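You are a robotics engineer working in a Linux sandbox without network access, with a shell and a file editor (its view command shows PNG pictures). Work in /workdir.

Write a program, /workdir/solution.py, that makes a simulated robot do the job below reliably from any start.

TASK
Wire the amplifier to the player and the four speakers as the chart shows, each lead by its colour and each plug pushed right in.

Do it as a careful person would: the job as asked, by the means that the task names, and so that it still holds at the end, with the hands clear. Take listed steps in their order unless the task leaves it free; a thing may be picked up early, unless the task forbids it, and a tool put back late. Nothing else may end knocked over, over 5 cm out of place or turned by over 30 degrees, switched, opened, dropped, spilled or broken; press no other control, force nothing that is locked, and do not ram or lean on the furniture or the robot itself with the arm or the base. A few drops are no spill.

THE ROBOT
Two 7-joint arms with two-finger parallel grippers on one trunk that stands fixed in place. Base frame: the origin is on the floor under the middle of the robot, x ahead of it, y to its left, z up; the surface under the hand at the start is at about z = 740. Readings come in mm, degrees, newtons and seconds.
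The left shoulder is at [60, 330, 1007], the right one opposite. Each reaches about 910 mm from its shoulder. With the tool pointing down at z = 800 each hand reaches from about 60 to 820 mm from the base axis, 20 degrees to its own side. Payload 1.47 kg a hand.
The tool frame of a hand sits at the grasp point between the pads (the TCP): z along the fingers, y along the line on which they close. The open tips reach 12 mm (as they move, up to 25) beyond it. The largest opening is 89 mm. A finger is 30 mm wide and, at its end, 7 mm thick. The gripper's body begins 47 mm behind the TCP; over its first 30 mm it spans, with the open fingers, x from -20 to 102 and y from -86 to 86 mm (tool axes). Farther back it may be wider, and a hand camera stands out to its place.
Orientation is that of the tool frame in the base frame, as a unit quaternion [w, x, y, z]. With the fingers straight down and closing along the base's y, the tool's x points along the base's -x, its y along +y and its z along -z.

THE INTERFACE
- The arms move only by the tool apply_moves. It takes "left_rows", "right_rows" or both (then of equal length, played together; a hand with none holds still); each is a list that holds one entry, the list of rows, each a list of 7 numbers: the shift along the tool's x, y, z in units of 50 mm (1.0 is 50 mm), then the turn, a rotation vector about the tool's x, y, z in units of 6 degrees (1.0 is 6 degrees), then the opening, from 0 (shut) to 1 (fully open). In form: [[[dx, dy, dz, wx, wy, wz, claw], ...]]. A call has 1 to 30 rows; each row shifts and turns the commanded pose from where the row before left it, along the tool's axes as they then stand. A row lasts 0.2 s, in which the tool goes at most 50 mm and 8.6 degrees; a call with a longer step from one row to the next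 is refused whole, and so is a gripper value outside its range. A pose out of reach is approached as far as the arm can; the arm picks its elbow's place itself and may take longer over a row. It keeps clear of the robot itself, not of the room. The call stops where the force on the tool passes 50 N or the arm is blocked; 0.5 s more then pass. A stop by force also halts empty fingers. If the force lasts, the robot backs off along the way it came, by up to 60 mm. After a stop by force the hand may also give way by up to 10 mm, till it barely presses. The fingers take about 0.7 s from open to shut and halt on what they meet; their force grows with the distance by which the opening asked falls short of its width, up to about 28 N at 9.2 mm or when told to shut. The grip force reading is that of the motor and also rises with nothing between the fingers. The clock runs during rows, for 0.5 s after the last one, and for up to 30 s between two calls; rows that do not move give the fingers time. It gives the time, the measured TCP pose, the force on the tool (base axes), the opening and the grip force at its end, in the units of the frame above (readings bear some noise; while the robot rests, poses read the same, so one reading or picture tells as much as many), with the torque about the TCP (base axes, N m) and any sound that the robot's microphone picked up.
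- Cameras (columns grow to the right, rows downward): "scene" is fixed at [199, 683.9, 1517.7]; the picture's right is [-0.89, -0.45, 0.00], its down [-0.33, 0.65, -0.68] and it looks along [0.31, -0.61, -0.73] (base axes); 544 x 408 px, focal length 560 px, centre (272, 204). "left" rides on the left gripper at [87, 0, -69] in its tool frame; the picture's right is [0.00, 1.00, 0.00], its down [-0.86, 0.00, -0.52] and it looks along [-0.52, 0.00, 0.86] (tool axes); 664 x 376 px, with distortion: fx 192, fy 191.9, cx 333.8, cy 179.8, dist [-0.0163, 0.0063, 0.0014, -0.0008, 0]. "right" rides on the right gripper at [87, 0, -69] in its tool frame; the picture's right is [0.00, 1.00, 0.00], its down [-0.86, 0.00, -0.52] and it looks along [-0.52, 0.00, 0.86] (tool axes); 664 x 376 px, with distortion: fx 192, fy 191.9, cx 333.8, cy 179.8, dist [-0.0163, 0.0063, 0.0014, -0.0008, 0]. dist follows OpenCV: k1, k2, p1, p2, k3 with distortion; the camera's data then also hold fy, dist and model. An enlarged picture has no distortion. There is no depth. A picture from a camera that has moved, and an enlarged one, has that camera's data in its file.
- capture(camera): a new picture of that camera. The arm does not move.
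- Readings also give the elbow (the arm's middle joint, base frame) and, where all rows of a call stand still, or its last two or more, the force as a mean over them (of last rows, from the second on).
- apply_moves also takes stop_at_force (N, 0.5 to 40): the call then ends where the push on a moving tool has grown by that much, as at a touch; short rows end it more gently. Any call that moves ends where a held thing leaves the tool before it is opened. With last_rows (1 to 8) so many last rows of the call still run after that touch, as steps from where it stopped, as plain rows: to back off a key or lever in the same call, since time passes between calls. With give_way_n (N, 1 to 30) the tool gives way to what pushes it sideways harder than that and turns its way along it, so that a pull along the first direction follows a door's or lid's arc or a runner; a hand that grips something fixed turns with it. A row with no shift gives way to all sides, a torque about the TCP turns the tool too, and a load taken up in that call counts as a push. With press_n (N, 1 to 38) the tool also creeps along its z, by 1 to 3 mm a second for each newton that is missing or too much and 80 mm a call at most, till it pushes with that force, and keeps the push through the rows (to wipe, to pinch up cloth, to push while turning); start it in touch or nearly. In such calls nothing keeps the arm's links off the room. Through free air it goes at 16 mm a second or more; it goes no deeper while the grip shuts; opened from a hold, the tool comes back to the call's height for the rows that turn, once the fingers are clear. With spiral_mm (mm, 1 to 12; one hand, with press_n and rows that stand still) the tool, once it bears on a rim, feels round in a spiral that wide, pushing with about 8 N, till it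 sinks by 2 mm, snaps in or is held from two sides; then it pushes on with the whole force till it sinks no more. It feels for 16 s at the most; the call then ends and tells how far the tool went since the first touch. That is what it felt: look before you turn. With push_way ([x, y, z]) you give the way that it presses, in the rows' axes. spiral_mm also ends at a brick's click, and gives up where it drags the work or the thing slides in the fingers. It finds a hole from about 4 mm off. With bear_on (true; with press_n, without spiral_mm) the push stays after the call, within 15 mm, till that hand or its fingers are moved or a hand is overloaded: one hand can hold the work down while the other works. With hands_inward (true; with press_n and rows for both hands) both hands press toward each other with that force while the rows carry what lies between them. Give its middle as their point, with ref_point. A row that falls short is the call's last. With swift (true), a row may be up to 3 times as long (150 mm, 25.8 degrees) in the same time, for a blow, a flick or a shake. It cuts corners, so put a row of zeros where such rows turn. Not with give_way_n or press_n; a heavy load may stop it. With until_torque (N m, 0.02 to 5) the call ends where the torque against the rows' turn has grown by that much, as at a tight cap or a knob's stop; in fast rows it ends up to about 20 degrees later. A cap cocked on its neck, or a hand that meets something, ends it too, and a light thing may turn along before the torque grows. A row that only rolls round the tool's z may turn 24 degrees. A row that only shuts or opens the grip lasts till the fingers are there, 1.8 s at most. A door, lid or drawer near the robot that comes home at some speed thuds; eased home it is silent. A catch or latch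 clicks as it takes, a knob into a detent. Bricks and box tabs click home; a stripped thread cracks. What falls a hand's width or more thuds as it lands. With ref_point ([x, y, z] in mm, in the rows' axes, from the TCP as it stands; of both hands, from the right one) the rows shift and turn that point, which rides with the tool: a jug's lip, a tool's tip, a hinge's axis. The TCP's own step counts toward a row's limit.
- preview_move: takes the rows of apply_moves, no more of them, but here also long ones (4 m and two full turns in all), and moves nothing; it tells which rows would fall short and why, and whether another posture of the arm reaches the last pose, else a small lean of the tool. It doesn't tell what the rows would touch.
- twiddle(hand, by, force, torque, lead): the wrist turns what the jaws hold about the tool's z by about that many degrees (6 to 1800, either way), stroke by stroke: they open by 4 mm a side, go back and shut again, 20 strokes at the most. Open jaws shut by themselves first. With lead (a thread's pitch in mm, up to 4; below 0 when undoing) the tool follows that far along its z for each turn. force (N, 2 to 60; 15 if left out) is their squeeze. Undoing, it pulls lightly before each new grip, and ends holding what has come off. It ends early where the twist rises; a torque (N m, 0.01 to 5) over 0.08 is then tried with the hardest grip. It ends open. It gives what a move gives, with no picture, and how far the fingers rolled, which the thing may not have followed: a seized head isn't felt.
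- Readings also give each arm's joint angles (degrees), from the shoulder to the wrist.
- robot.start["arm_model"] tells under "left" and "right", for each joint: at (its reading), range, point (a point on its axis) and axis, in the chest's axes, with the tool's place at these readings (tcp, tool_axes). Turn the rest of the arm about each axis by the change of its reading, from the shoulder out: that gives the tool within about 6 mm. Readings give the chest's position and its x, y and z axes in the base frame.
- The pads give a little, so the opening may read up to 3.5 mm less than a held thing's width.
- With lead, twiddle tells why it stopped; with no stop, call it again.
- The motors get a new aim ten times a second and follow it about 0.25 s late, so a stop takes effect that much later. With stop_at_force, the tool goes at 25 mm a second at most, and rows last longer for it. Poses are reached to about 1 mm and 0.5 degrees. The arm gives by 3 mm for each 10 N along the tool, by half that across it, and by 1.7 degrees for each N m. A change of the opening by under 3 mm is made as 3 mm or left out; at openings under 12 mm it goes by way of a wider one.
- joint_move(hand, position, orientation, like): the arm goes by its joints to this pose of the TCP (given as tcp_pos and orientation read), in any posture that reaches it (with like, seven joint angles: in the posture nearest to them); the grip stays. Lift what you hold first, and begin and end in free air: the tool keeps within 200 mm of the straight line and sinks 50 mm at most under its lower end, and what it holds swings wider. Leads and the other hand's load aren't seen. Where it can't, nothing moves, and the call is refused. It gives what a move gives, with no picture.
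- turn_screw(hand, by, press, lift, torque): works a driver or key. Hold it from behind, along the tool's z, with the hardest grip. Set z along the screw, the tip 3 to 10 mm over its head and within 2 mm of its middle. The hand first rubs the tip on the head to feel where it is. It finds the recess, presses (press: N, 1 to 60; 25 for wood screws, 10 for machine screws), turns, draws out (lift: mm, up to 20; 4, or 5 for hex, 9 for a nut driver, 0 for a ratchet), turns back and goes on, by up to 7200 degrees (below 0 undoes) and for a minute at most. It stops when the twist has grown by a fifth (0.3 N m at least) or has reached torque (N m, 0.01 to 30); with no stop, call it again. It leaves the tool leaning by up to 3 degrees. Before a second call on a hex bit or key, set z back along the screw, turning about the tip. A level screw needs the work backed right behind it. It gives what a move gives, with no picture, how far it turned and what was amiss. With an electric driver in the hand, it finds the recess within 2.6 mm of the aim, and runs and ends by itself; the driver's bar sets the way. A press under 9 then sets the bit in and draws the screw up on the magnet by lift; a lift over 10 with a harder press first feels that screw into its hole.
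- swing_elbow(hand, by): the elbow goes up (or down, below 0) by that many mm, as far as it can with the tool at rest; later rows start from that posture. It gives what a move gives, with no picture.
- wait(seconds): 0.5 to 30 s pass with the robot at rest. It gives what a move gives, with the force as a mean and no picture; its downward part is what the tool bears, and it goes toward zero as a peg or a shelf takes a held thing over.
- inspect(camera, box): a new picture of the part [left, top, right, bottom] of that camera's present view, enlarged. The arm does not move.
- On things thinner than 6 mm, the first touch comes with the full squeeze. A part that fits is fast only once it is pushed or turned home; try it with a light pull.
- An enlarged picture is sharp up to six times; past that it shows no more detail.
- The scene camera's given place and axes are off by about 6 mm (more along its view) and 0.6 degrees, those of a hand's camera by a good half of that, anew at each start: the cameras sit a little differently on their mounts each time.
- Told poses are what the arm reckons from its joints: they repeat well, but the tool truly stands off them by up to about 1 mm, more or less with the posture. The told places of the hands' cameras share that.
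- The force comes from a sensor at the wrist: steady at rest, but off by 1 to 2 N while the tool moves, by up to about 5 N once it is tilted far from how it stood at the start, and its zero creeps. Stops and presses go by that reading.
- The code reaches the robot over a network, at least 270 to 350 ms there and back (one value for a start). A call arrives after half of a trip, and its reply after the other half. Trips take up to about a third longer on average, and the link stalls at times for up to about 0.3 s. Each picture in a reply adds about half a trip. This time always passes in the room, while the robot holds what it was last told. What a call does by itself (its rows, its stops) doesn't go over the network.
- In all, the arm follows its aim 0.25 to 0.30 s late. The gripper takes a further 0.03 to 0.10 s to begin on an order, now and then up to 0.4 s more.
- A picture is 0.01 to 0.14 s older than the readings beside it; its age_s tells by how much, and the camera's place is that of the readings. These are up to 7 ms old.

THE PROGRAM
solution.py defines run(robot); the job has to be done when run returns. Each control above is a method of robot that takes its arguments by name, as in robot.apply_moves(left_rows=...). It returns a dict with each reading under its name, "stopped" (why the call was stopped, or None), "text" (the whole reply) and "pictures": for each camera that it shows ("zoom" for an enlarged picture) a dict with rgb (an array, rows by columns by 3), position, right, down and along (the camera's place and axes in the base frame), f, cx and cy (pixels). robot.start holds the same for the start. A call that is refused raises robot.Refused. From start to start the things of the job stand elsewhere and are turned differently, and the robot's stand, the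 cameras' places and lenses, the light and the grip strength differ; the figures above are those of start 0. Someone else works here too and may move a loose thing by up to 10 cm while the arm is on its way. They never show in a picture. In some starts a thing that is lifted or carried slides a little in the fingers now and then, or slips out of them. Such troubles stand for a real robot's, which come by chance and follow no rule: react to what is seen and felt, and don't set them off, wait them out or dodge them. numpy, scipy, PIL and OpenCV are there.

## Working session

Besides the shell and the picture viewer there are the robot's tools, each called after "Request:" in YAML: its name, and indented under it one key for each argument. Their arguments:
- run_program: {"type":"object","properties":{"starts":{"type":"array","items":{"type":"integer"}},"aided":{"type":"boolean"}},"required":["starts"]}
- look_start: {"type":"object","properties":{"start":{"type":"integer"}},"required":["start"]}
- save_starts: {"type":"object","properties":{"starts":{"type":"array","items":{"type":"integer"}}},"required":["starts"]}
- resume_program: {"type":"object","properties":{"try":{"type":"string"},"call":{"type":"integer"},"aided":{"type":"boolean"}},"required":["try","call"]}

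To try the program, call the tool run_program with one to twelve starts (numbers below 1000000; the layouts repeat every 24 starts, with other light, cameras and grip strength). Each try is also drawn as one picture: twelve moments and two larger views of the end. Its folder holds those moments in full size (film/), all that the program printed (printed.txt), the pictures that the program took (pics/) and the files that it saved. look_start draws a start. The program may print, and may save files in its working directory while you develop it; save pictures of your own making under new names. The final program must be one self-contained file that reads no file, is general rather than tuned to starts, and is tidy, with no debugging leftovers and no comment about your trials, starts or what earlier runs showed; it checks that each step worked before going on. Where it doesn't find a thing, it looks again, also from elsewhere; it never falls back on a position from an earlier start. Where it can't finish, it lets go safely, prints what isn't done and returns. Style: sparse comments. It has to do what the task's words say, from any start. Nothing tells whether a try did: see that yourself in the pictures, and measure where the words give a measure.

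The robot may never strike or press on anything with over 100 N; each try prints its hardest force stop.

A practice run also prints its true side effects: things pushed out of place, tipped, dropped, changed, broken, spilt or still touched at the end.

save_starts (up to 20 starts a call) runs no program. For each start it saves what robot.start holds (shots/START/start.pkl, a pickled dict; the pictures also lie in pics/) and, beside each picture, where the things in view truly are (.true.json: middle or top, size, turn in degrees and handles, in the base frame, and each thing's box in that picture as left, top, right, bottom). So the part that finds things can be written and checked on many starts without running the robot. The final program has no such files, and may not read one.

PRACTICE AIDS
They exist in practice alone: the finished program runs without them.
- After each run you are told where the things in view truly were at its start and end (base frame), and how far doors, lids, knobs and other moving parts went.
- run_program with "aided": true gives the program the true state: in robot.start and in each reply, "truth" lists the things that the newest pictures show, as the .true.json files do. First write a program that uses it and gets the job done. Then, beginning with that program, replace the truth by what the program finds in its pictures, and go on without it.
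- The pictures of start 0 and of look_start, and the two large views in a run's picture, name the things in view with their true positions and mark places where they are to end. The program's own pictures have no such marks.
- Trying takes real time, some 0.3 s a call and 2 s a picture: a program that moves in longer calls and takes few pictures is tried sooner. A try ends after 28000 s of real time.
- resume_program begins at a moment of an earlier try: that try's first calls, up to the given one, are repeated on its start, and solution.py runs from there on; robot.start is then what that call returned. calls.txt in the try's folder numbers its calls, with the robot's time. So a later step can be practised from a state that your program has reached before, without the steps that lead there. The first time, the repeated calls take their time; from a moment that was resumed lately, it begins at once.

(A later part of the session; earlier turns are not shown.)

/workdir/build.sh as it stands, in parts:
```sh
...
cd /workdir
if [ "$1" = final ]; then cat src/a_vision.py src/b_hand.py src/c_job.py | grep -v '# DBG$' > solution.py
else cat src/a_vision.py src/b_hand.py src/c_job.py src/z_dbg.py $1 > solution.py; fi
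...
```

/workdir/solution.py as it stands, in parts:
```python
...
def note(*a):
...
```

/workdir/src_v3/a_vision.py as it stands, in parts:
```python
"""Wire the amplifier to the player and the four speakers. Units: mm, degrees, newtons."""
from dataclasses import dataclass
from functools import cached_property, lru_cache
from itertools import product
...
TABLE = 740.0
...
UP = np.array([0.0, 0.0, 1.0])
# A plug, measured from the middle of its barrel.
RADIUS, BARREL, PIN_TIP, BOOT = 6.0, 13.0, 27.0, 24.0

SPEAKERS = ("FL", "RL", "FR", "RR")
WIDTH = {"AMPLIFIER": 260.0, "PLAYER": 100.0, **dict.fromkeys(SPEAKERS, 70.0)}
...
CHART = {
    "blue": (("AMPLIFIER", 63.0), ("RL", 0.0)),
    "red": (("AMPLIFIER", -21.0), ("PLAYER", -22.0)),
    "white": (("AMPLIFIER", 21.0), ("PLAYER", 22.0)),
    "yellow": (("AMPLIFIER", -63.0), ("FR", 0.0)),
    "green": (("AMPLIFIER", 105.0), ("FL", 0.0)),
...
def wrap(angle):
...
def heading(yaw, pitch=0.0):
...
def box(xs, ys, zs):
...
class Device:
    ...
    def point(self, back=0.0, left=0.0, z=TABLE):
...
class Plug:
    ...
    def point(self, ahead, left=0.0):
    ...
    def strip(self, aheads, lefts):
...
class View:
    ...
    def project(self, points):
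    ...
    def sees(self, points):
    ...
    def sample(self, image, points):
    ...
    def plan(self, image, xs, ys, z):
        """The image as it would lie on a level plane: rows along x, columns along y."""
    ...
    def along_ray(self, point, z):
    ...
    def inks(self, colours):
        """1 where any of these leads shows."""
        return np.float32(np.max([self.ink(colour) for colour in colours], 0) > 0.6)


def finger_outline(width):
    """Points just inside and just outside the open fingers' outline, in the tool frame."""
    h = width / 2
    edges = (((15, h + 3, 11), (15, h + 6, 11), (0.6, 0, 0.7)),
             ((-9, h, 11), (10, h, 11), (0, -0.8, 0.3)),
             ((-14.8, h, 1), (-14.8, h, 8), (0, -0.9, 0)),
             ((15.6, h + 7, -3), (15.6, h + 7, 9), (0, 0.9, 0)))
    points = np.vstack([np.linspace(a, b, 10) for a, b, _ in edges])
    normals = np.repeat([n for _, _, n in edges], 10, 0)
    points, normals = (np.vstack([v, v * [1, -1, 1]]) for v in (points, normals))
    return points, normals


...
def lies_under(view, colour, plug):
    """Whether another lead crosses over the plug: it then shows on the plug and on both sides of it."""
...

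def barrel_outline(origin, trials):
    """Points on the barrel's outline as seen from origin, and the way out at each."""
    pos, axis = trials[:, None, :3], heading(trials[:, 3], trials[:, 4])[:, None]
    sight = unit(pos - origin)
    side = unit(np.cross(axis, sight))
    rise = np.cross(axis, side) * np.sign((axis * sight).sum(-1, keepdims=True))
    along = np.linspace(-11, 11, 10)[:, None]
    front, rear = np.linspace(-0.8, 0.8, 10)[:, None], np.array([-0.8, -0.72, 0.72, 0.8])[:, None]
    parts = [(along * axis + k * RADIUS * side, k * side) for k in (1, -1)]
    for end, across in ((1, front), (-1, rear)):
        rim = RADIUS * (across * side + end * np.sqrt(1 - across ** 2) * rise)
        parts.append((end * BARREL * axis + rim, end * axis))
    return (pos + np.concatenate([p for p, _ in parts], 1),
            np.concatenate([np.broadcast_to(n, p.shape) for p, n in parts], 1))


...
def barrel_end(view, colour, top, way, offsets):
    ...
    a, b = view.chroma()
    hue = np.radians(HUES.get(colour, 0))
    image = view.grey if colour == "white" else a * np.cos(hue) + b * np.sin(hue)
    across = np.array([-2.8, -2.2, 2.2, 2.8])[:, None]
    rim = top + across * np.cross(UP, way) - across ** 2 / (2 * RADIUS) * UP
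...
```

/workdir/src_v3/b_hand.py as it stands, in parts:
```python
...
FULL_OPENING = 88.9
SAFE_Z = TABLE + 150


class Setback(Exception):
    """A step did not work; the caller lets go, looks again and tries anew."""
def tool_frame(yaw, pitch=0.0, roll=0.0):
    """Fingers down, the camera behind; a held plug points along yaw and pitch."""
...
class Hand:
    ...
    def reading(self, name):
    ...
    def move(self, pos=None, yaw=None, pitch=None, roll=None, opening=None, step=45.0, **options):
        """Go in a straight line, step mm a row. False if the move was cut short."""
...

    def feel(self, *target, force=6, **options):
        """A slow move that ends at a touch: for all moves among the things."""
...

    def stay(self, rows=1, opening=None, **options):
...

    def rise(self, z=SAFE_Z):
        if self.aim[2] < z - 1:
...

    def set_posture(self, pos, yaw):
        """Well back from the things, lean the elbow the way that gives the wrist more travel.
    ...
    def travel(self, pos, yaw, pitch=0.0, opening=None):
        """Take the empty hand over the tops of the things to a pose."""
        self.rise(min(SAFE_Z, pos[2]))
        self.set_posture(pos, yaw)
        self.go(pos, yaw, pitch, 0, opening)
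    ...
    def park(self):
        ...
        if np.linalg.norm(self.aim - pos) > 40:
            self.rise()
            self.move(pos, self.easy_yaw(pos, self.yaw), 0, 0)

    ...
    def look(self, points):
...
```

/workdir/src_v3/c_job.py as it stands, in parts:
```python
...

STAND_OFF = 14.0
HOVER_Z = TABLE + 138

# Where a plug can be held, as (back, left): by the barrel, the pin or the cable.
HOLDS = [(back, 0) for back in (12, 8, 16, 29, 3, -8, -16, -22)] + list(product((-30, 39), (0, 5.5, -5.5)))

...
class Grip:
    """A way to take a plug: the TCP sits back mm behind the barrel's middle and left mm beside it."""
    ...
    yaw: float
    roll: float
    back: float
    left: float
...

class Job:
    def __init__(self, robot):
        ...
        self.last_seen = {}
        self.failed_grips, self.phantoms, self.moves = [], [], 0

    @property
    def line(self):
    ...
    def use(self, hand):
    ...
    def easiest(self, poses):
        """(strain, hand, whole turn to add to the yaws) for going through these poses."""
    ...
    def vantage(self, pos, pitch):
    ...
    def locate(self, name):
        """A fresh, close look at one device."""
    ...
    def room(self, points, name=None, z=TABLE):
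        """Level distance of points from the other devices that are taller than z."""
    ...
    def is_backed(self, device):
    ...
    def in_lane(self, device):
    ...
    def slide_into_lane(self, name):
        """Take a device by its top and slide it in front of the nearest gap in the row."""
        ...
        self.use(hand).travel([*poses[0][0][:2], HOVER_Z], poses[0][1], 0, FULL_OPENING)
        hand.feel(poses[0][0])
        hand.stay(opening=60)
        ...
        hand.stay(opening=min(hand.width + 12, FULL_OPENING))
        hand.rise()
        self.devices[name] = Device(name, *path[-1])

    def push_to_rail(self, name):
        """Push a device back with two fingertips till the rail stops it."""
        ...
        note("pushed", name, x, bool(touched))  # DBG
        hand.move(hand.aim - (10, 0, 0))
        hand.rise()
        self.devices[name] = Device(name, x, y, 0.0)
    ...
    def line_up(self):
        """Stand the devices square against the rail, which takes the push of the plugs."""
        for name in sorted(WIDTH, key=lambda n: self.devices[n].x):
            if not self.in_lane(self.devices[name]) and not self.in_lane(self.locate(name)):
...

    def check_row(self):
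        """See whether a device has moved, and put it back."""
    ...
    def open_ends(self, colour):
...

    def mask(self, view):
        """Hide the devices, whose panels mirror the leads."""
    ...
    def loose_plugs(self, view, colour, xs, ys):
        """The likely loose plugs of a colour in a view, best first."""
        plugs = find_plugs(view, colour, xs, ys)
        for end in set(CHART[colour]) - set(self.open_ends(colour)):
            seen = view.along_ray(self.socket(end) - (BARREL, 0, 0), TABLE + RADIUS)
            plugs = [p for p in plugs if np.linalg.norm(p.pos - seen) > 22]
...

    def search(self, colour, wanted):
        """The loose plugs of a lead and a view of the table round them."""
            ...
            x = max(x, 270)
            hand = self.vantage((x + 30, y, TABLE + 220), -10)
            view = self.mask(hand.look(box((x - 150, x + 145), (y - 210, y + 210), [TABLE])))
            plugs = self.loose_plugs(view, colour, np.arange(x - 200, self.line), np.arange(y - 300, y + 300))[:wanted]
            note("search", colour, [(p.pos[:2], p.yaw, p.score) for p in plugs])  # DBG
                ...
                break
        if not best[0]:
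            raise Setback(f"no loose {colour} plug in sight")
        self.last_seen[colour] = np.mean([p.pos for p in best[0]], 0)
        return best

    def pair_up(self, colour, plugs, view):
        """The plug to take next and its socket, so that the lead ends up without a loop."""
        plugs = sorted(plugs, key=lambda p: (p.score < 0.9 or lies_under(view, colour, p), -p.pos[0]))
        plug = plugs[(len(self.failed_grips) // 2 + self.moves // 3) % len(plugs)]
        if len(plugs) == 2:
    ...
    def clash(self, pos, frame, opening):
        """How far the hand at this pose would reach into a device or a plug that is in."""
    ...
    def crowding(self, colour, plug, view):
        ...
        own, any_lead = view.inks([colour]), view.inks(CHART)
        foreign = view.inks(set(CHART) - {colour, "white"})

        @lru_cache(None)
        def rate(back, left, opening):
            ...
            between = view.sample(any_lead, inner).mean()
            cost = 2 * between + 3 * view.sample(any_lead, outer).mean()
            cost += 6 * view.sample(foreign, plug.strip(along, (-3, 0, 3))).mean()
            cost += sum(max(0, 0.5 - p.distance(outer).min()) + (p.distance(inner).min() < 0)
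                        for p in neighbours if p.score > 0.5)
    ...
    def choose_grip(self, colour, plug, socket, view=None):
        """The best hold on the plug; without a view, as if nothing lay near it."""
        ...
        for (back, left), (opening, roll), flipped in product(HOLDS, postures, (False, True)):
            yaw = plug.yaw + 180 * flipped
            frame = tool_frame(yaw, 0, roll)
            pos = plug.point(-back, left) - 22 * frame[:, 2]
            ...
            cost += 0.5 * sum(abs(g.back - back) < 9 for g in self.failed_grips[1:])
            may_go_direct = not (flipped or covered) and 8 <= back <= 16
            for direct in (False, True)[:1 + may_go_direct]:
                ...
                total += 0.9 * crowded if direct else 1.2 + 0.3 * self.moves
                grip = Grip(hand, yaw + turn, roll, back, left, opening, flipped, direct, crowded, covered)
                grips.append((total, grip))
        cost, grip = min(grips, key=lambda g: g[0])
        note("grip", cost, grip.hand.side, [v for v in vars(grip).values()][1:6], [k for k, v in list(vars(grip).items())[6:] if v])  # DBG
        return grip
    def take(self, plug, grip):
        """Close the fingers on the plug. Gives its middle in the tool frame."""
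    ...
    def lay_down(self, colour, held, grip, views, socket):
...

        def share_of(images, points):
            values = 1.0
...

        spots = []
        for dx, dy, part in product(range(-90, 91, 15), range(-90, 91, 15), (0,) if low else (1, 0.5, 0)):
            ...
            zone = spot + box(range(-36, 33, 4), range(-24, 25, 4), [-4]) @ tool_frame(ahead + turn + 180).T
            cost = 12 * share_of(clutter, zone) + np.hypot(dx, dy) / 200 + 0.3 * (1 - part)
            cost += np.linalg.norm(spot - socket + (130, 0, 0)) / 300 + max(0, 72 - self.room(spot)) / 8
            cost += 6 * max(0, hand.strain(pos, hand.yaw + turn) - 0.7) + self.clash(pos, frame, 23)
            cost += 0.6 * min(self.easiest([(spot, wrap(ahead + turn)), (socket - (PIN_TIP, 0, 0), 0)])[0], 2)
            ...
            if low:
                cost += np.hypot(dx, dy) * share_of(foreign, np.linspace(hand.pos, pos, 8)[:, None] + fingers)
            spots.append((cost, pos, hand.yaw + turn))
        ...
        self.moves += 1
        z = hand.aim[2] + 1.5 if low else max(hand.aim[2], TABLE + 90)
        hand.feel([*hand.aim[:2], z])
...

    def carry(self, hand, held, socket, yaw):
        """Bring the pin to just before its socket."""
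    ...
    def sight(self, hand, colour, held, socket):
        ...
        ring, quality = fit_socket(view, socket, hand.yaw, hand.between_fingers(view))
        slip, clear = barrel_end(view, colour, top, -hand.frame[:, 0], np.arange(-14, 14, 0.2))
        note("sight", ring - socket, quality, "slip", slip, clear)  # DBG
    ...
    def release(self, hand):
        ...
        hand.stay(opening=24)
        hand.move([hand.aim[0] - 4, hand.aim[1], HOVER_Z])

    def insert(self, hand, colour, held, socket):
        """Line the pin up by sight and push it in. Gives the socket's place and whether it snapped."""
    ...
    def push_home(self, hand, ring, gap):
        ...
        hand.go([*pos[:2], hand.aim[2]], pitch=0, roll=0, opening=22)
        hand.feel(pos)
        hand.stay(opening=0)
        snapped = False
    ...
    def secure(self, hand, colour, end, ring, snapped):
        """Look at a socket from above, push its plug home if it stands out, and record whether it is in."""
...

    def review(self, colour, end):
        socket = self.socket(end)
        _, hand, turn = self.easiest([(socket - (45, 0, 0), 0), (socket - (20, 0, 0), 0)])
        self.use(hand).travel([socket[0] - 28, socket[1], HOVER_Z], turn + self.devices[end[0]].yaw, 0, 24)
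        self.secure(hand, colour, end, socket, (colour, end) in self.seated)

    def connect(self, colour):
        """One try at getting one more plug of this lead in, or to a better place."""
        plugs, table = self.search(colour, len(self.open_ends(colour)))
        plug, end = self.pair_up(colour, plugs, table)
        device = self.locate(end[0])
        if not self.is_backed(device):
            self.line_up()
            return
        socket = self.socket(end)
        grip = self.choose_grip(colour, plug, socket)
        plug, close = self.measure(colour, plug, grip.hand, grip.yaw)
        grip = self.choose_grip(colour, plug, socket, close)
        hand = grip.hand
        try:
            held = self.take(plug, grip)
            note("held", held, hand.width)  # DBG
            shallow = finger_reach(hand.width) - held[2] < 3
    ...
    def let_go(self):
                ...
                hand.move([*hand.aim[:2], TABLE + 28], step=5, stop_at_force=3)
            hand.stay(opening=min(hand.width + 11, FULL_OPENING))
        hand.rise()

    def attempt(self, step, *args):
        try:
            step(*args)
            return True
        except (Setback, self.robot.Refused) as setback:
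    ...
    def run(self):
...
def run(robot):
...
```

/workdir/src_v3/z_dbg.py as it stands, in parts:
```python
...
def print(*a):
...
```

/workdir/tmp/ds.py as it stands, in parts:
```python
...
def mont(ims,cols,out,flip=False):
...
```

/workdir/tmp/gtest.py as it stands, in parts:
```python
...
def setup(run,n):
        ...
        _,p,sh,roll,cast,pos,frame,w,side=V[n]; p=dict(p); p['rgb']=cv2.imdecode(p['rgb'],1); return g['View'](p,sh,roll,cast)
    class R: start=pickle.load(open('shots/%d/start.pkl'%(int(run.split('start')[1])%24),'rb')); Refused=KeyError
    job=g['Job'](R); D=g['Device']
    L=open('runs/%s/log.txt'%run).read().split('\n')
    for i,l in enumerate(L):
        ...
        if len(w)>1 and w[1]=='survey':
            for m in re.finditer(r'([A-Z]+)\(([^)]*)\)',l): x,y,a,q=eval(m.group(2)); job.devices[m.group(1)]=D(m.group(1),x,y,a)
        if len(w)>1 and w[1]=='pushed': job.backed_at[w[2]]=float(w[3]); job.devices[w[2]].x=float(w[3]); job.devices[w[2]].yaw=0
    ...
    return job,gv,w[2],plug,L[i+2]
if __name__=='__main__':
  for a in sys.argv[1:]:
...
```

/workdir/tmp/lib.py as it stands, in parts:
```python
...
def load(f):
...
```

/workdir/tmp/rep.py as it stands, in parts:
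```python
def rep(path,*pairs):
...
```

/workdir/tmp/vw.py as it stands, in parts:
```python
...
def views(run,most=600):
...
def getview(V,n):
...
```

```bash
cd /workdir; grep -n -A10 "def pair_up" src_v2/c_job.py; grep -n -A10 "def pair_up" src_v1/c_job.py; python tmp/sm.py '020_start7' | cut -c1-240; python - <<'E'
import json
t=json.load(open('shots/0/pics/000_scene.true.json')) if __import__('os').path.exists('shots/0/pics/000_scene.true.json') else None
print(str(t)[:1500])
E
```

```text
249:    def pair_up(self, plugs, ends):
250-        """The plug to take next and its socket, so that the lead ends up without a loop."""
251-        plugs = sorted(plugs, key=lambda p: -p.pos[0])
252-        plug = plugs[len(self.failed_grips) // 2 % len(plugs)]
253-        if len(plugs) == 2:
254-            way = heading(plugs[0].yaw) + heading(plugs[1].yaw)
255-            is_left = np.cross(way, 2 * plug.pos - plugs[0].pos - plugs[1].pos)[2] > 0
256-        else:
257-            is_left = plug.yaw < 0
258-        return plug, (max if is_left else min)(ends, key=lambda end: self.socket(end)[1])
259-
215:    def pair_up(self, plugs, ends):
216-        """The plug to take next and its socket, so that the lead ends up without a loop."""
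217-        plug = max(plugs, key=lambda p: p.pos[0])
218-        if len(plugs) == 2:
219-            way = heading(plugs[0].yaw) + heading(plugs[1].yaw)
220-            is_left = np.cross(way, 2 * plug.pos - plugs[0].pos - plugs[1].pos)[2] > 0
221-        else:
222-            is_left = plug.yaw < 0
223-        return plug, (max if is_left else min)(ends, key=lambda end: self.socket(end)[1])
224-
225-    def measure(self, colour, plug, hand, yaw):
== 020_start7
   cal0.65 cal0.49 slid:FL push:AMP push:FL push:RR
  [229] blue S v23 ((457.0,173.3,746.5),-7.2,-6.0,0.83) g0.00 l (-7.1,0,12,0,23) (direct) h20.4/11.2 s-1.80 d1.68 SPIRAL6.4 d8.5 d15.8 R(T,0.00)
  [374] red S v45 ((463.7,22.3,745.4),26.5,-3.8,0.82) g2.34 r (26.7,0,-22,0,18) () h21.8/11.5 LAY1.19 <left the tool> !!the right hand was held up(v45) R(F,None) R(F,None)
  [835] yellow S v108 ((496.5,114.9,744.6),115.8,-1.00,0.61) g4.9 l (116.8,-9,-30,5.5,18) (covered) !!a finger landed on something(v108) R(F,None)
  [898] yellow S v117 ((494.8,114.3,746.6),114.7,-3.9,0.65) g4.8 l (116.0,0,-30,5.5,18) (crowded,covered) !!a finger landed on something(v117) R(F,None)
  [946] yellow S v126 ((496.5,114.2,746.7),118.3,18.3,0.52) g3.5 l (118.3,0,-30,5.5,23) (crowded,covered) !!a finger landed on something(v126) R(F,None)
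  [1010] yellow S v135 ((496.3,114.6,745.8),116.0,-0.01,0.60) g6.4 l (116.0,-9,-30,5.5,18) (crowded,covered) !!the fingers closed to 0.0 mm(v135) R(F,None)
  [1076] yellow S v144 ((498.8,115.7,744.8),121.1,16.9,0.57) g6.6 l (121.1,0,-30,5.5,18) (crowded,covered) !!a finger landed on something(v144) R(F,None)
  [1137] yellow S v153 ((498.9,115.6,745.5),120.7,16.6,0.54) g6.9 l (120.7,0,-30,0,18) (crowded,covered) !!a finger landed on something(v153) R(F,None)
  [1203] yellow S v162 ((498.7,115.8,747.4),125.6,23.5,0.61) g5.3 l (125.6,0,-30,0,18) (crowded,covered) !!a finger landed on something(v162) R(F,None)
  [1265] yellow S v171 ((501.3,112.7,746.0),118.2,6.2,0.46) g10.0 l (118.2,-14,-30,5.5,18) (crowded,covered) !!a finger landed on something(v171) R(F,None)
  [1327] yellow S v180 ((500.7,114.2,745.6),119.4,7.7,0.43) g10.1 l (119.7,-9,-30,5.5,18) (crowded,covered) !!a finger landed on something(v180) R(F,None)
  [1394] yellow S v189 ((495.0,110.0,757.0),119.5,8.6,0.38) !!the yellow plug does not show as a loose one(v189) R(F,None)
  [1661] purple S v223 ((304.4,15.1,745.6),102.4,-2.18,0.84) g0.00 l (103.1,0,12,0,23) (direct) h20.2/11.2 s-1.00 d12.5 d18.2 R(T,0.00)...........
  [1769] yellow S !!the yellow plug is not where it was(v244) R(F,None)
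  [1807] yellow S !!the yellow plug is not where it was(v253) R(F,None)
  [1833] yellow S v262 ((496.9,115.5,747.9),117.9,-1.68,0.63) g5.3 l (117.1,-9,-30,5.5,18) (crowded,covered) !!the fingers closed to 0.0 mm(v262) R(F,None)
  [1884] yellow S v271 ((501.8,108.8,749.5),109.7,-10.7,0.32) !!the yellow plug does not show as a loose one(v271) R(F,None)
  [1922] yellow SSSSSSS !!the yellow plug is not where it was(v286) R(F,None)
  [1979] yellow SSSSSSS !!the yellow plug is not where it was(v300) R(F,None)
  [2051] yellow SSSSSSS !!the yellow plug is not where it was(v314) R(F,None)
  [2121] yellow SSSSSSS !!the yellow plug is not where it was(v328) R(F,None)
  [2180] yellow SSSSSSS !!the yellow plug is not where it was(v342) R(F,None)
  [2237] yellow SSSSSSS !!the yellow plug is not where it was(v356) R(F,None)
  [2295] yellow SSSSSSS !!the yellow plug is not where it was(v370) R(F,None)
  [2350] yellow SSSSSSS v385 ((499.0,116.9,747.7),122.3,19.6,0.57) g2.59 l (122.3,0,-30,5.5,18) (crowded,covered) !!the fingers closed to 0.9 mm(v385) R(F,None) R(T,-0.80)..........
  [2485] yellow S v408 ((499.8,116.9,747.0),115.1,-5.3,0.65) g5.7 l (115.6,-14,-30,5.5,18) (crowded,covered) !!the fingers closed to 0.0 mm(v408) R(F,None)
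  [2542] yellow S v417 ((500.2,117.0,746.1),114.6,-4.8,0.63) g5.7 l (116.2,-14,-30,5.5,18) (crowded,covered) !!a finger landed on something(v417) R(F,None)
  [2590] yellow S v426 ((502.7,117.9,746.7),111.4,-4.5,0.61) g9.7 l (111.3,-14,-30,5.5,18) (crowded,covered) !!the left hand was held up(v426) R(F,None)
  [2634] yellow S v435 ((505.8,117.6,747.1),111.9,16.2,0.57) g9.8 l (111.9,-9,-30,-5.5,18) (covered) !!the left hand was held up(v435) R(F,None)
  [2678] yellow S v444 ((505.6,117.4,748.0),112.6,22.9,0.58) g8.2 l (112.6,0,-30,5.5,23) (crowded,covered) !!a finger landed on something(v444) R(F,None)
  [2723] yellow S v453 ((505.6,117.3,747.9),112.7,22.5,0.58) g8.8 l (112.7,0,-30,5.5,23) (crowded,covered) !!a finger landed on something(v453) R(F,None)
  [2771] yellow S v462 ((503.4,113.8,754.6),117.8,21.5,0.37) !!the yellow plug does not show as a loose one(v462) R(F,None)
  [2810] yellow SS v472 ((483.2,67.8,780.4),78.4,9.1,0.27) g5.3 r (-281.6,0,16,0,23) (direct,crowded) !!a finger landed on something(v472) R(F,None)
  [2866] yellow S v481 ((482.8,68.0,781.3),80.2,13.5,0.27) g6.5 l (80.2,0,-8,0,23) (crowded) !!a finger landed on something(v481) R(F,None)
  [2915] yellow S v490 ((483.3,69.4,779.2),66.8,14.0,0.23) !!the yellow plug does not show as a loose one(v490) R(F,None)
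  [2941] yellow SSSS !!the yellow plug is not where it was(v502) R(F,None)
  [2996] yellow SSSSS !!the yellow plug is not where it was(v515) R(F,None) R(T,-0.60).......... !!Not done: the yellow lead is not plugged into FR.(v531) END [3099] 11
   attempts 51 lay 6
{'time_s': 0.0, 'things': [{'name': 'white audio lead', 'centre': [344.0, 271.0, 743.0], 'corners': [[328.0, 331.0, 742.0], [321.0, 191.0, 746.0], [365.0, 204.0, 746.0], [354.0, 332.0, 742.0]], 'top_z': 746.0, 'box': [284, 308, 343, 388]}, {'name': 'white jack plug', 'centre': [361.0, 181.0, 746.0], 'size': [12.0, 12.0, 51.0], 'yaw': 170.0, 'tilt': 90, 'foot_top_z': [740.0, 752.0], 'box': [312, 288, 331, 310]}, {'name': 'white jack plug', 'centre': [320.0, 167.0, 746.0], 'size': [12.0, 12.0, 51.0], 'yaw': -2.0, 'tilt': 90, 'foot_top_z': [740.0, 752.0], 'box': [341, 290, 356, 314]}, {'name': 'red audio lead', 'centre': [380.0, -115.0, 743.0], 'corners': [[350.0, -173.0, 742.0], [380.0, -179.0, 742.0], [415.0, -46.0, 746.0], [380.0, -38.0, 746.0]], 'top_z': 746.0, 'box': [345, 163, 398, 207]}, {'name': 'red jack plug', 'centre': [420.0, -23.0, 746.0], 'size': [12.0, 12.0, 51.0], 'yaw': -14.0, 'tilt': 90, 'foot_top_z': [740.0, 752.0], 'box': [328, 197, 346, 213]}, {'name': 'red jack plug', 'centre': [385.0, -15.0, 746.0], 'size': [12.0, 12.0, 51.0], 'yaw': 167.0, 'tilt': 90, 'foot_top_z': [740.0, 752.0], 'box': [344, 206, 361, 223]}, {'name': 'green audio lead', 'centre': [307.0, 281.0, 744.0], 'corners': [[258.0, 224.0, 746.0], [289.0, 208.0, 746.0], [345.0, 330.0, 747.0], [320.0, 342.0, 743.0]], 'top_z': 748.0, 'box': [290, 329, 372, 396]}, {'name': 'green jack plug', 'centre': [279.0, 187.0, 746.0], 'size': [12.0, 12.0, 51.0], 'yaw': 154.0, 'tilt': 90, 'foot_top_z': [738.0, 7
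```

View /workdir/start0/pics/000_scene.png

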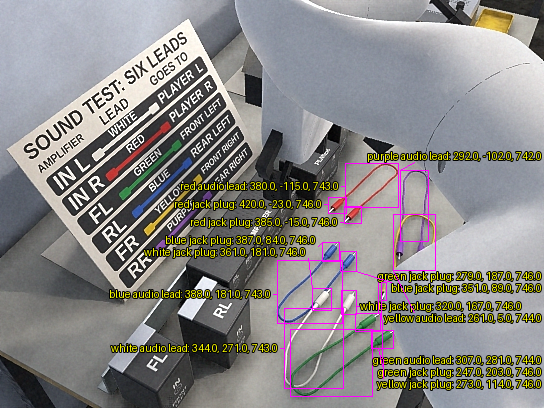

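```bash
cd /workdir; python - <<'E'
import sys; sys.path[:0]=['tmp','src']
import vw, numpy as np, cv2
V=vw.views('020_start7')
L=open('runs/020_start7/log.txt').read().split('\n')
ids=[int(L[i-1].split()[1]) for i,l in enumerate(L) if ' search yellow' in l and L[i-1].startswith('    view')]
print(ids)
ims=[]
for n in (ids[4],ids[5],ids[-6]):
    v=vw.getview(V,n)
    xs,ys=np.arange(100.,560),np.arange(-250.,400)
    p=v.plan(v.rgb,xs,ys,742)
    p=np.uint8(np.clip(p,0,255))[::-1,::-1].copy()
    for x in range(100,560,50): cv2.putText(p,str(x),(0,559-x),0,.4,(255,255,0),1)
    ims.append(p)
cv2.imwrite('tmp/m0.png',np.hstack(ims[:2])[...,::-1])
E
```

```text
[90, 96, 105, 114, 123, 132, 141, 150, 159, 168, 177, 186, 241, 250, 259, 268, 277, 278, 279, 280, 281, 282, 283, 292, 293, 294, 295, 296, 297, 298, 306, 307, 308, 309, 310, 311, 312, 320, 321, 322, 323, 324, 325, 326, 334, 335, 336, 337, 338, 339, 340, 348, 349, 350, 351, 352, 353, 354, 362, 363, 364, 365, 366, 367, 368, 376, 377, 378, 379, 380, 381, 382, 405, 414, 423, 432, 441, 450, 459, 468, 469, 478, 487, 496, 497, 498, 499, 508, 509, 510, 511, 512]
```

View /workdir/tmp/m0.png

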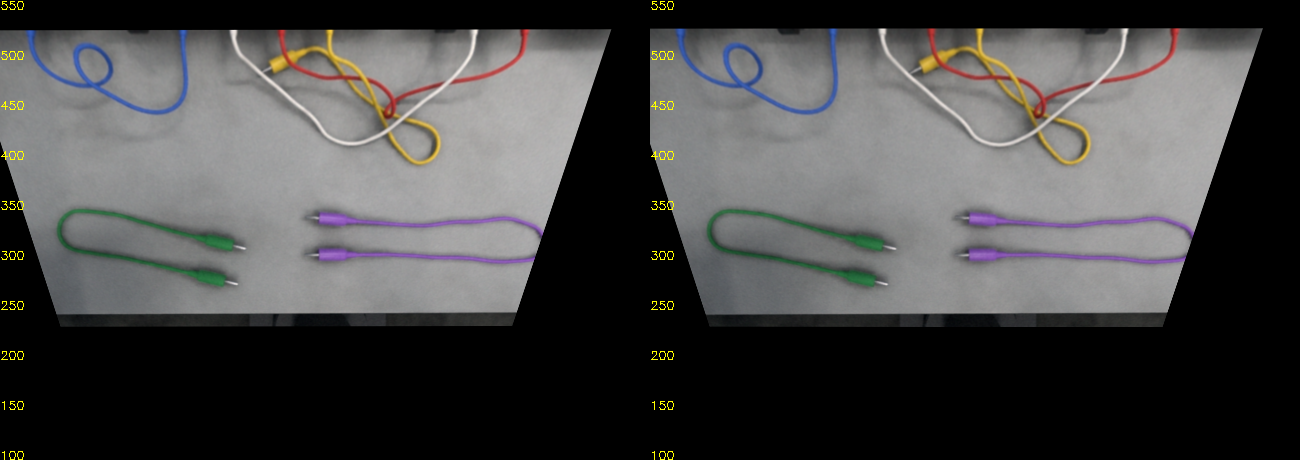

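```bash
cd /workdir; cat > tmp/e5.py <<'E'
import sys; sys.path.insert(0,'tmp')
from rep import rep
rep('src/a_vision.py',
'from dataclasses import dataclass\n','from collections import Counter\nfrom dataclasses import dataclass, field\n',
'RADIUS, BARREL, PIN_TIP, BOOT = 6.0, 13.0, 27.0, 24.0\n','RADIUS, BARREL, PIN_TIP, BOOT = 6.0, 13.0, 27.0, 24.0\nCABLE_LENGTH = 400.0\n',
'''        return np.float32(np.max([self.ink(colour) for colour in colours], 0) > 0.6)
''','''        return np.float32(np.max([0 * self.open] + [self.ink(colour) for colour in colours], 0) > 0.6)
''',
'''def barrel_outline(''','''def follow_cable(view, colour, start, yaw):
    """Points 5 mm apart along a cable, as far as it shows (beam search)."""
    own = view.ink(colour)
    image, turns = np.maximum(own, 0.4 * view.inks(CHART)), np.arange(-30, 31, 7.5)
    paths, yaws, scores = start[None, None], np.array([yaw]), np.zeros(1)
    for _ in range(int(CABLE_LENGTH / 5)):
        yaws, paths = (yaws[:, None] + turns).ravel(), np.repeat(paths, len(turns), 0)
        heads = paths[:, -1] + 5 * heading(yaws)
        scores = (scores[:, None] - (turns / 45) ** 2).ravel() + view.sample(image, heads)
        order = np.argsort(-scores)
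        _, distinct = np.unique(np.c_[heads[:, :2] // 1.5, yaws // 15][order], axis=0, return_index=True)
        best = order[np.sort(distinct)[:120]]
        paths, yaws, scores = np.concatenate([paths, heads[:, None]], 1)[best], yaws[best], scores[best]
    return paths[0, :np.cumsum(view.sample(own, paths[0]) - 0.4).argmax() + 1]


def fit_cable(view, colour, guess):
    """The straight stretch of cable next to the guess."""
    ink, stretches = view.ink(colour), []
    for left, turn in product(range(-10, 11), range(-20, 21, 5)):
        stretch = Plug(guess.point(0, left), guess.yaw + turn)
        stretch.score = view.sample(ink, stretch.strip(np.arange(-15, 16, 3), (-1, 0, 1))).mean() - abs(left) / 60
        stretches.append(stretch)
    return max(stretches, key=lambda stretch: stretch.score)


def barrel_outline(''',
'''    image = view.grey if colour == "white" else a * np.cos(hue) + b * np.sin(hue)
''','''    image = 0.35 * view.grey + (colour != "white") * (a * np.cos(hue) + b * np.sin(hue))
''')
rep('src/b_hand.py',
'SAFE_Z = TABLE + 150\n','HOVER_Z = TABLE + 138\n',
'def feel(self, *target, force=6, **options):','def feel(self, *target, force=3.5, **options):',
('    def rise(self','    def set_posture'),'''    def withdraw(self):
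        """Rise from among the things. A cable that is caught on a knuckle drops off as the fingers spread."""
        if self.aim[2] > HOVER_Z - 4:
            return
        for opening in (50, 70, FULL_OPENING, FULL_OPENING):
            if self.move([*self.aim[:2], HOVER_Z], step=5, stop_at_force=2.5):
                break
            note("CAUGHT", self.pos, self.reading("ft_force"))  # DBG
            self.stay(opening=max(opening, self.opening))
        self.stay(opening=FULL_OPENING)

''',
'        self.rise(min(SAFE_Z, pos[2]))\n','        self.withdraw()\n',
'            self.rise()\n            self.move(pos','            self.withdraw()\n            self.move(pos')
rep('src/c_job.py',
'STAND_OFF = 14.0\nHOVER_Z = TABLE + 138\n','TIME_LIMIT = 3600.0\nSTAND_OFF = 14.0\nON_CABLE = 39\n',
'product((-30, 39), ','product((-30, ON_CABLE), ',
('    roll: float\n    back','class Job'),'''    roll: float = 0.0
    back: float = ON_CABLE
    left: float = 0.0
    opening: float = 20.0
    flipped: bool = False  # the hand faces the other way than the plug
    direct: bool = False  # the plug can go straight to its socket
    crowded: bool = False  # a cable lies between the open fingers
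    covered: bool = False  # a cable lies over the plug
    hazard: float = 0.0


@dataclass
class Effort:
    """What has been tried so far to get the next plug in."""
    failed_grips: list = field(default_factory=list)
    phantoms: list = field(default_factory=list)
    misses: int = 0
    moves: int = 0
    tugs: int = 0


''',
'''        self.failed_grips, self.phantoms, self.moves = [], [], 0

    @property''','''        self.shoves = Counter()
        self.effort = Effort()

    @property''',
'''        hand.rise()
        self.devices[name] = Device(name, *path[-1])''','''        hand.withdraw()
        self.devices[name] = Device(name, *path[-1])''',
'''        hand.move(hand.aim - (10, 0, 0))
        hand.rise()''','''        hand.move(hand.aim - (10, 0, 0))
        hand.withdraw()''',
'hand.feel(poses[0][0])','hand.feel(poses[0][0], force=6)',
('        for name in sorted(WIDTH, key=lambda n: self.devices[n].x):','    def check_row'),'''        names = [name for name in WIDTH if self.shoves[name] < 7]
        for name in sorted(names, key=lambda n: self.devices[n].x):
            if not self.in_lane(self.devices[name]) and not self.in_lane(self.locate(name)):
                self.shoves[name] += 1
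                self.slide_into_lane(name)
                self.locate(name)
        for name in sorted(names, key=lambda n: (n != "AMPLIFIER", -self.devices[n].y)):
            if not self.is_backed(self.devices[name]):
                self.shoves[name] += 1
                self.push_to_rail(name)

''',
'''    def mask(self, view):''','''    def taken_sockets(self, colour):
        return [self.socket(end) for end in CHART[colour] if (colour, end) in self.seated]

    def overhang(self, point):
        """1 under the cables that hang from the plugs that are in, falling to 0 away from them."""
        offsets = [np.abs(self.socket(end) - point) for _, end in self.seated]
        return max((np.clip((130 - x) / 40, 0, 1) * np.clip((60 - y) / 20, 0, 1) for x, y, _ in offsets), default=0)

    def mask(self, view):''',
'''        for end in set(CHART[colour]) - set(self.open_ends(colour)):
            seen = view.along_ray(self.socket(end) - (BARREL, 0, 0), TABLE + RADIUS)''','''        for socket in self.taken_sockets(colour):
            seen = view.along_ray(socket - (BARREL, 0, 0), TABLE + RADIUS)''',
'''    def search(self, colour, wanted):''','''    def view_table(self, x, y):
        hand = self.vantage((x + 30, y, TABLE + 220), -10)
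        return self.mask(hand.look(box((x - 150, x + 145), (y - 210, y + 210), [TABLE])))

    def search(self, colour, wanted):''',
'''            hand = self.vantage((x + 30, y, TABLE + 220), -10)
            view = self.mask(hand.look(box((x - 150, x + 145), (y - 210, y + 210), [TABLE])))
''','''            view = self.view_table(x, y)
''',
'''        if not best[0]:
            raise Setback(f"no loose {colour} plug in sight")
        self.last_seen[colour] = np.mean([p.pos for p in best[0]], 0)
''','''        if best[0]:
            self.last_seen[colour] = np.mean([p.pos for p in best[0]], 0)
''',
'def pair_up(self, colour, plugs, view):','def pair_up(self, colour, plugs):',
'key=lambda p: (p.score < 0.9 or lies_under(view, colour, p), -p.pos[0]))','key=lambda p: -p.pos[0])',
'(len(self.failed_grips) // 2 + self.moves // 3)','(len(self.failed_grips) // 3 + self.moves // 3)',
'''        foreign = view.inks(set(CHART) - {colour, "white"})
''','''        foreign, tied = view.inks(set(CHART) - {colour, "white"}), view.inks({c for c, _ in self.seated})
''',
'''            cost = 2 * between + 3 * view.sample(any_lead, outer).mean()
''','''            cost = 2 * between + 3 * view.sample(any_lead, outer).mean()
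            cost += 4 * (view.sample(tied, inner).mean() + view.sample(tied, outer).mean())
''',
('            yaw = plug.yaw + 180 * flipped\n','            may_go_direct'),'''            if roll and abs(back) >= 30:
                continue
            yaw = plug.yaw + 180 * flipped
            frame = tool_frame(yaw, 0, roll)
            pos = plug.point(-back, left) - 22 * frame[:, 2]
            hazard, crowded = rate(back, left, opening)
            hazard += self.clash(pos, frame, opening)
            cost = hazard + 0.08 * (opening < 20) + abs(back - 12) / 60 + abs(left) / 40
            cost += abs(roll) / 12 + 2 * (roll != 0 and back > 25)
            cost += 0.5 * sum(abs(g.back - back) < 9 for g in self.failed_grips[1:])
''',
'flipped, direct, crowded, covered)\n','flipped, direct, crowded, covered, hazard)\n',
"[k for k, v in list(vars(grip).items())[6:] if v])","[k for k, v in list(vars(grip).items())[6:10] if v], 'z%.2f' % grip.hazard)",
('''        def share_of(images, points):''','        spots = []'),'',
'12 * share_of(clutter, zone)','12 * share_of(views, clutter, zone)',
'share_of(foreign, np.linspace','share_of(views, foreign, np.linspace',
'''            cost += np.linalg.norm(spot - socket + (130, 0, 0)) / 300 + max(0, 72 - self.room(spot)) / 8
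''','''            cost += np.linalg.norm(spot - socket + (150, 0, 0)) / 300 + max(0, 72 - self.room(spot)) / 8
            cost += 1.5 * self.overhang(spot)
''',
('''        z = hand.aim[2] + 1.5 if low''','    def carry'),'''        self.shift_to(hand, pos, hand.aim[2] + 1.5 if low else max(hand.aim[2], TABLE + 90), yaw, hand.roll * low)

    def shift_to(self, hand, pos, height, yaw, roll):
        """Take what the hand holds toward pos, as far as its cable allows, and set it down."""
        hand.feel([*hand.aim[:2], height])
        hand.move([*pos[:2], height], yaw, 0, roll, step=5, stop_at_force=3.5)
        hand.move([*hand.aim[:2], pos[2] + 0.3], step=4, stop_at_force=3)
        hand.stay(opening=min(hand.width + 10, 22))
        hand.withdraw()

    def free_stretch(self, colour, path, view):
        """The first stretch along a cable that the fingers can get at, and how far along it lies."""
        own, any_lead = view.ink(colour), view.inks(CHART)
        along, flanks = np.arange(-16, 17, 2), np.r_[-24:-5, 6:25]
        stretches = []
        for i in range(4, min(len(path) - 3, 46)):
            dx, dy, _ = path[i + 3] - path[i - 3]
            stretch = Plug(path[i], np.degrees(np.arctan2(dy, dx)))
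            cost = 12 * view.sample(any_lead, stretch.strip(along, flanks)).mean() + i / 25
            cost += 4 * (1 - view.sample(own, stretch.strip(along, np.arange(-3, 4))).max(1).mean())
            cost += self.overhang(stretch.pos) + max(0, 75 - self.room(stretch.pos)) / 8
            stretches.append((cost, stretch, 5.0 * i))
        if not stretches:
            raise Setback(f"the {colour} cable does not show")
        note("stretch", min(stretches, key=lambda found: found[0]))  # DBG
        return min(stretches, key=lambda found: found[0])[1:]

    def pull_target(self, colour, origin, length, view):
        """Where to take a cable, held length mm from its end at origin, to draw that end onto clear table."""
        clutter, patch = [view.clutter()], box(range(-28, 29, 4), range(-28, 29, 4), [0])
        spots = []
        for way, gain in product(heading(np.arange(60, 301, 10)), (30, 60, 90, 120)):
            end, spot = origin + gain * way, origin + (gain + length) * way
            cost = 4 * share_of([view], clutter, end + patch) + 3 * share_of([view], clutter, spot + patch)
            cost += self.overhang(end) + max(0, 90 - self.room(end)) / 25 + max(0, 75 - self.room(spot)) / 8
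            cost += 6 * max(0, self.easiest([(spot, 90)])[0] - 0.7) + max(0, self.line - 275 - spot[0]) / 5 - gain / 300
            cost += sum(max(0, np.linalg.norm(spot - socket) + length - CABLE_LENGTH) / 10
                        for socket in self.taken_sockets(colour))
            spots.append((cost, spot))
        note("pull", min(spots, key=lambda found: found[0]))  # DBG
        return min(spots, key=lambda found: found[0])[1]

    def tug(self, colour, plug):
        """Draw a plug that cannot be taken where it lies, or cannot be seen, out by its cable."""
        self.effort.tugs += 1
        self.effort.phantoms.clear()
        if not plug and not self.taken_sockets(colour):
            raise Setback(f"no {colour} plug in sight")
        start = plug or Plug(self.taken_sockets(colour)[0] - (BARREL + 10, 0, 0), 0)
        view = self.view_table(max(self.line - 150, 270), start.pos[1])
        path = follow_cable(view, colour, view.along_ray(start.point(-BOOT), TABLE + 2), start.yaw + 180)
        path = path if plug else path[::-1]
        stretch, length = self.free_stretch(colour, path, view)
        spot = self.pull_target(colour, path[0], length, view)
        plans = []
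        for yaw in (stretch.yaw, wrap(stretch.yaw + 180)):
            strain, hand, turn = self.easiest([(p, yaw) for p in (stretch.pos + 60 * heading(yaw), stretch.pos, spot)])
            plans.append((strain + self.clash(stretch.pos + 22 * UP, tool_frame(yaw), 20), hand, yaw + turn))
        _, hand, yaw = min(plans, key=lambda plan: plan[0])
        self.use(hand).travel([*(stretch.pos + 60 * heading(yaw))[:2], HOVER_Z], yaw, 0, 30)
        close = hand.look(stretch.pos + box((-50, 50), (-50, 50), [0]))
        stretch = fit_cable(close, colour, Plug(stretch.pos, yaw))
        note("cable", stretch)  # DBG
        if stretch.score < 0.5:
            raise Setback(f"the {colour} cable is not where it was")
        self.take(Plug(stretch.point(ON_CABLE), stretch.yaw), Grip(hand, stretch.yaw))
        self.shift_to(hand, [*spot[:2], hand.aim[2] + 2], hand.aim[2] + 25, hand.yaw, 0)

''',
'np.arange(-14, 14, 0.2))','np.arange(-10, 12, 0.2))',
'        hand.move([hand.aim[0] - 4, hand.aim[1], HOVER_Z])\n','        hand.withdraw()\n',
'        hand.feel(pos)\n        hand.stay(opening=0)','        hand.feel(pos, force=6)\n        hand.stay(opening=0)',
('    def review(self','        device = self.locate(end[0])'),'''    def review(self, colour, end):
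        was_in = (colour, end) in self.seated
        for again in (False, True)[:1 + was_in]:
            device = self.locate(end[0]) if again else self.devices[end[0]]
            socket = self.socket(end)
            _, hand, turn = self.easiest([(socket - (45, 0, 0), 0), (socket - (20, 0, 0), 0)])
            self.use(hand).travel([socket[0] - 28, socket[1], HOVER_Z], turn + device.yaw, 0, 24)
            self.secure(hand, colour, end, socket, was_in)
            if (colour, end) in self.seated:
                return

    def connect(self, colour):
        """One try at getting one more plug of this lead in, or to a better place."""
        effort = self.effort
        plugs, table = self.search(colour, len(self.open_ends(colour)))
        plug, end = self.pair_up(colour, plugs) if plugs else (None, None)
        if not plug or effort.misses >= 2:
            effort.misses = 0
            self.tug(colour, plug)
            return
''',
'''        grip = self.choose_grip(colour, plug, socket)
''','''        effort.misses += 1
        grip = self.choose_grip(colour, plug, socket)
''',
'''        hand = grip.hand
        try:
            held = self.take(plug, grip)
''','''        if grip.hazard > 2.5 + 0.7 * effort.tugs:
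            effort.misses = 0
            self.tug(colour, plug)
            return
        hand = grip.hand
        try:
            held = self.take(plug, grip)
            effort.misses = 0
''',
'''            raise
        self.failed_grips, self.phantoms, self.moves = [], [], 0''','''            raise
        self.effort = Effort()''',
'''            hand.stay(opening=min(hand.width + 11, FULL_OPENING))
        hand.rise()''','''            hand.stay(opening=min(hand.width + 11, FULL_OPENING))
        hand.withdraw()''',
'''    def attempt(self, step, *args):
''','''    def attempt(self, step, *args):
        if self.hand.reply["time_s"] > TIME_LIMIT:
            return False
''',
'''        self.failed_grips, self.phantoms, self.moves = [], [], 0
        for _ in range(12):''','''        self.effort = Effort()
        for _ in range(14):''')
import re
s=open('src/c_job.py').read()
s=re.sub(r'self\.(failed_grips|phantoms|moves)\b',r'self.effort.\1',s)
open('src/c_job.py','w').write(s)
rep('src/a_vision.py','def finger_outline(','''def share_of(views, images, points):
    """The mean of the images at the points; the later view counts, and 1 where none sees a point."""
    values = 1.0
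    for view, image in zip(views, images):
        values = np.where(view.sees(points), view.sample(image, points), values)
    return values.mean()


def finger_outline(''')
E
python tmp/e5.py && ./build.sh && grep -n "rise\|SAFE_Z" solution.py | head
```

```text
1422 solution.py
62:    """Maximise a vectorised score near start (cross-entropy method)."""
384:    rise = np.cross(axis, side) * np.sign((axis * sight).sum(-1, keepdims=True))
389:        rim = RADIUS * (across * side + end * np.sqrt(1 - across ** 2) * rise)
```

```bash
cd /workdir; cat > tmp/tugtest.py <<'E'
import sys; sys.path[:0]=['tmp','src']
from gtest import *
from ds import mont
def state(run,n):
    V=vw.views(run)
    def gv(n):
        _,p,sh,roll,cast,pos,frame,w,side=V[n]; p=dict(p); p['rgb']=cv2.imdecode(p['rgb'],1); return g['View'](p,sh,roll,cast)
    class R: start=pickle.load(open('shots/%d/start.pkl'%(int(run.split('start')[1])%24),'rb')); Refused=KeyError
    job=g['Job'](R); D=g['Device']
    L=open('runs/%s/log.txt'%run).read().split('\n')
    for i,l in enumerate(L):
        w=l.split()
        if len(w)>1 and w[1]=='survey':
            for m in re.finditer(r'([A-Z]+)\(([^)]*)\)',l): x,y,a,q=eval(m.group(2)); job.devices[m.group(1)]=D(m.group(1),x,y,a)
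        if len(w)>1 and w[1]=='pushed': job.backed_at[w[2]]=float(w[3]); job.devices[w[2]].x=float(w[3]); job.devices[w[2]].yaw=0
        if len(w)>1 and w[1]=='locate' and w[3]!='None': job.devices[w[2]]=D(w[2],*eval(w[3]))
        if len(w)>1 and w[1]=='RESULT' and w[4]=='True' and w[5]!='None':
            a,b=w[3][1:-1].split(','); job.seated.add((w[2],(a,float(b))))
        if l=='    view %d'%n: break
    return job,gv,L[i+1].split()[2]
def searches(run):
    L=open('runs/%s/log.txt'%run).read().split('\n')
    return [int(L[i-1].split()[1]) for i,l in enumerate(L) if ' search ' in l and L[i-1].startswith('    view')]
def draw(run,n,blind=False):
    job,gv,c=state(run,n); view=job.mask(gv(n))
    plugs=job.loose_plugs(view,c,np.arange(200,job.line),np.arange(view.origin[1]-300,view.origin[1]+300))[:len(job.open_ends(c))]
    plug=None if blind or not plugs else job.pair_up(c,plugs)[0]
    start=plug or g['Plug'](job.taken_sockets(c)[0]-(23,0,0),0)
    t0=time.time()
    path=g['follow_cable'](view,c,view.along_ray(start.point(-24),742),start.yaw+180); path=path if plug else path[::-1]
    st,length=job.free_stretch(c,path,view); spot=job.pull_target(c,path[0],length,view)
    print(run,n,c,len(path)*5,length,'%.1fs'%(time.time()-t0))
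    im=np.uint8(np.clip(view.rgb,0,255)).copy(); P=lambda p:tuple(int(v) for v in view.project(p))
    for p in path: cv2.circle(im,P(p),1,(0,255,255),-1)
    cv2.line(im,P(st.point(0,14)),P(st.point(0,-14)),(255,0,255),2); cv2.arrowedLine(im,P(st.pos),P(spot),(255,128,0),2)
    e=spot-length*g['unit'](spot-path[0]); cv2.circle(im,P(e),6,(255,128,0),1)
    im=im[::-1,::-1,::-1].copy()[...,::-1].copy(); cv2.putText(im,run[4:]+' %d'%n,(3,16),0,.55,(255,255,0),2)
    return im
if __name__=='__main__':
    ims=[]
    for a in sys.argv[1:]:
        if 'start' in a: run=a; continue
        ims.append(draw(run,int(a.rstrip('b')),a.endswith('b')))
    mont(ims,2,'/workdir/tmp/m0.png')
E
python - <<'E'
import sys; sys.path[:0]=['/workdir/tmp']
from tugtest import *
for r in ('020_start12','020_start15','019_start1','019_start4'): print(r,searches(r))
E
python tmp/tugtest.py 020_start7 105 259b 376 20
```

```text
020_start12 [6, 15, 24, 34, 44, 52, 60, 68, 76, 84, 92, 100, 108, 114, 122, 146, 147, 148, 149, 150, 151, 152]
020_start15 [8, 16, 26, 34, 40, 48, 54, 60, 68, 79, 89, 98, 104, 112, 121, 129, 137, 145, 153]
019_start1 [8, 14, 22, 28, 37, 43, 53, 61, 67, 75, 83, 91, 99, 106, 115, 124, 125, 126, 127, 133, 134, 135, 136, 137, 143, 144, 145, 146, 147, 157, 158, 159, 160, 161, 167, 168, 169, 170, 171, 181, 182, 183, 184, 185, 186, 187, 197, 198, 199, 200, 201, 202, 203, 211, 219, 229]
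019_start4 [8, 15, 23, 29, 37, 45, 53, 59, 67, 75, 83, 89, 97, 103, 111, 119, 120, 121, 122, 123, 124, 134, 135, 136, 137, 138, 139, 140, 146, 147, 148, 149, 150, 151, 152, 162, 172, 178, 184, 192, 198]
[0] stretch (1.75,((695.5,59.5,742.0),-2.50,0.00,0.00),200.0)
[0] pull (8.1,(431.8,-126.6,742.0))
020_start7 105 yellow 405 200.0 0.3s
[0] stretch (1.76,((408.1,-2.73,742.0),-130.1,0.00,0.00),200.0)
[0] pull (8.8,(288.4,81.4,742.0))
020_start7 259 yellow 405 200.0 0.3s
[0] stretch (1.09,((410.6,-0.45,742.0),-136.3,0.00,0.00),105.0)
[0] pull (-0.40,(321.2,207.0,742.0))
020_start7 376 yellow 380 105.0 0.4s
[0] stretch (1.37,((378.5,203.7,742.0),70.0,0.00,0.00),100.0)
[0] pull (-0.28,(438.6,395.9,742.0))
020_start7 20 blue 180 100.0 0.3s
```

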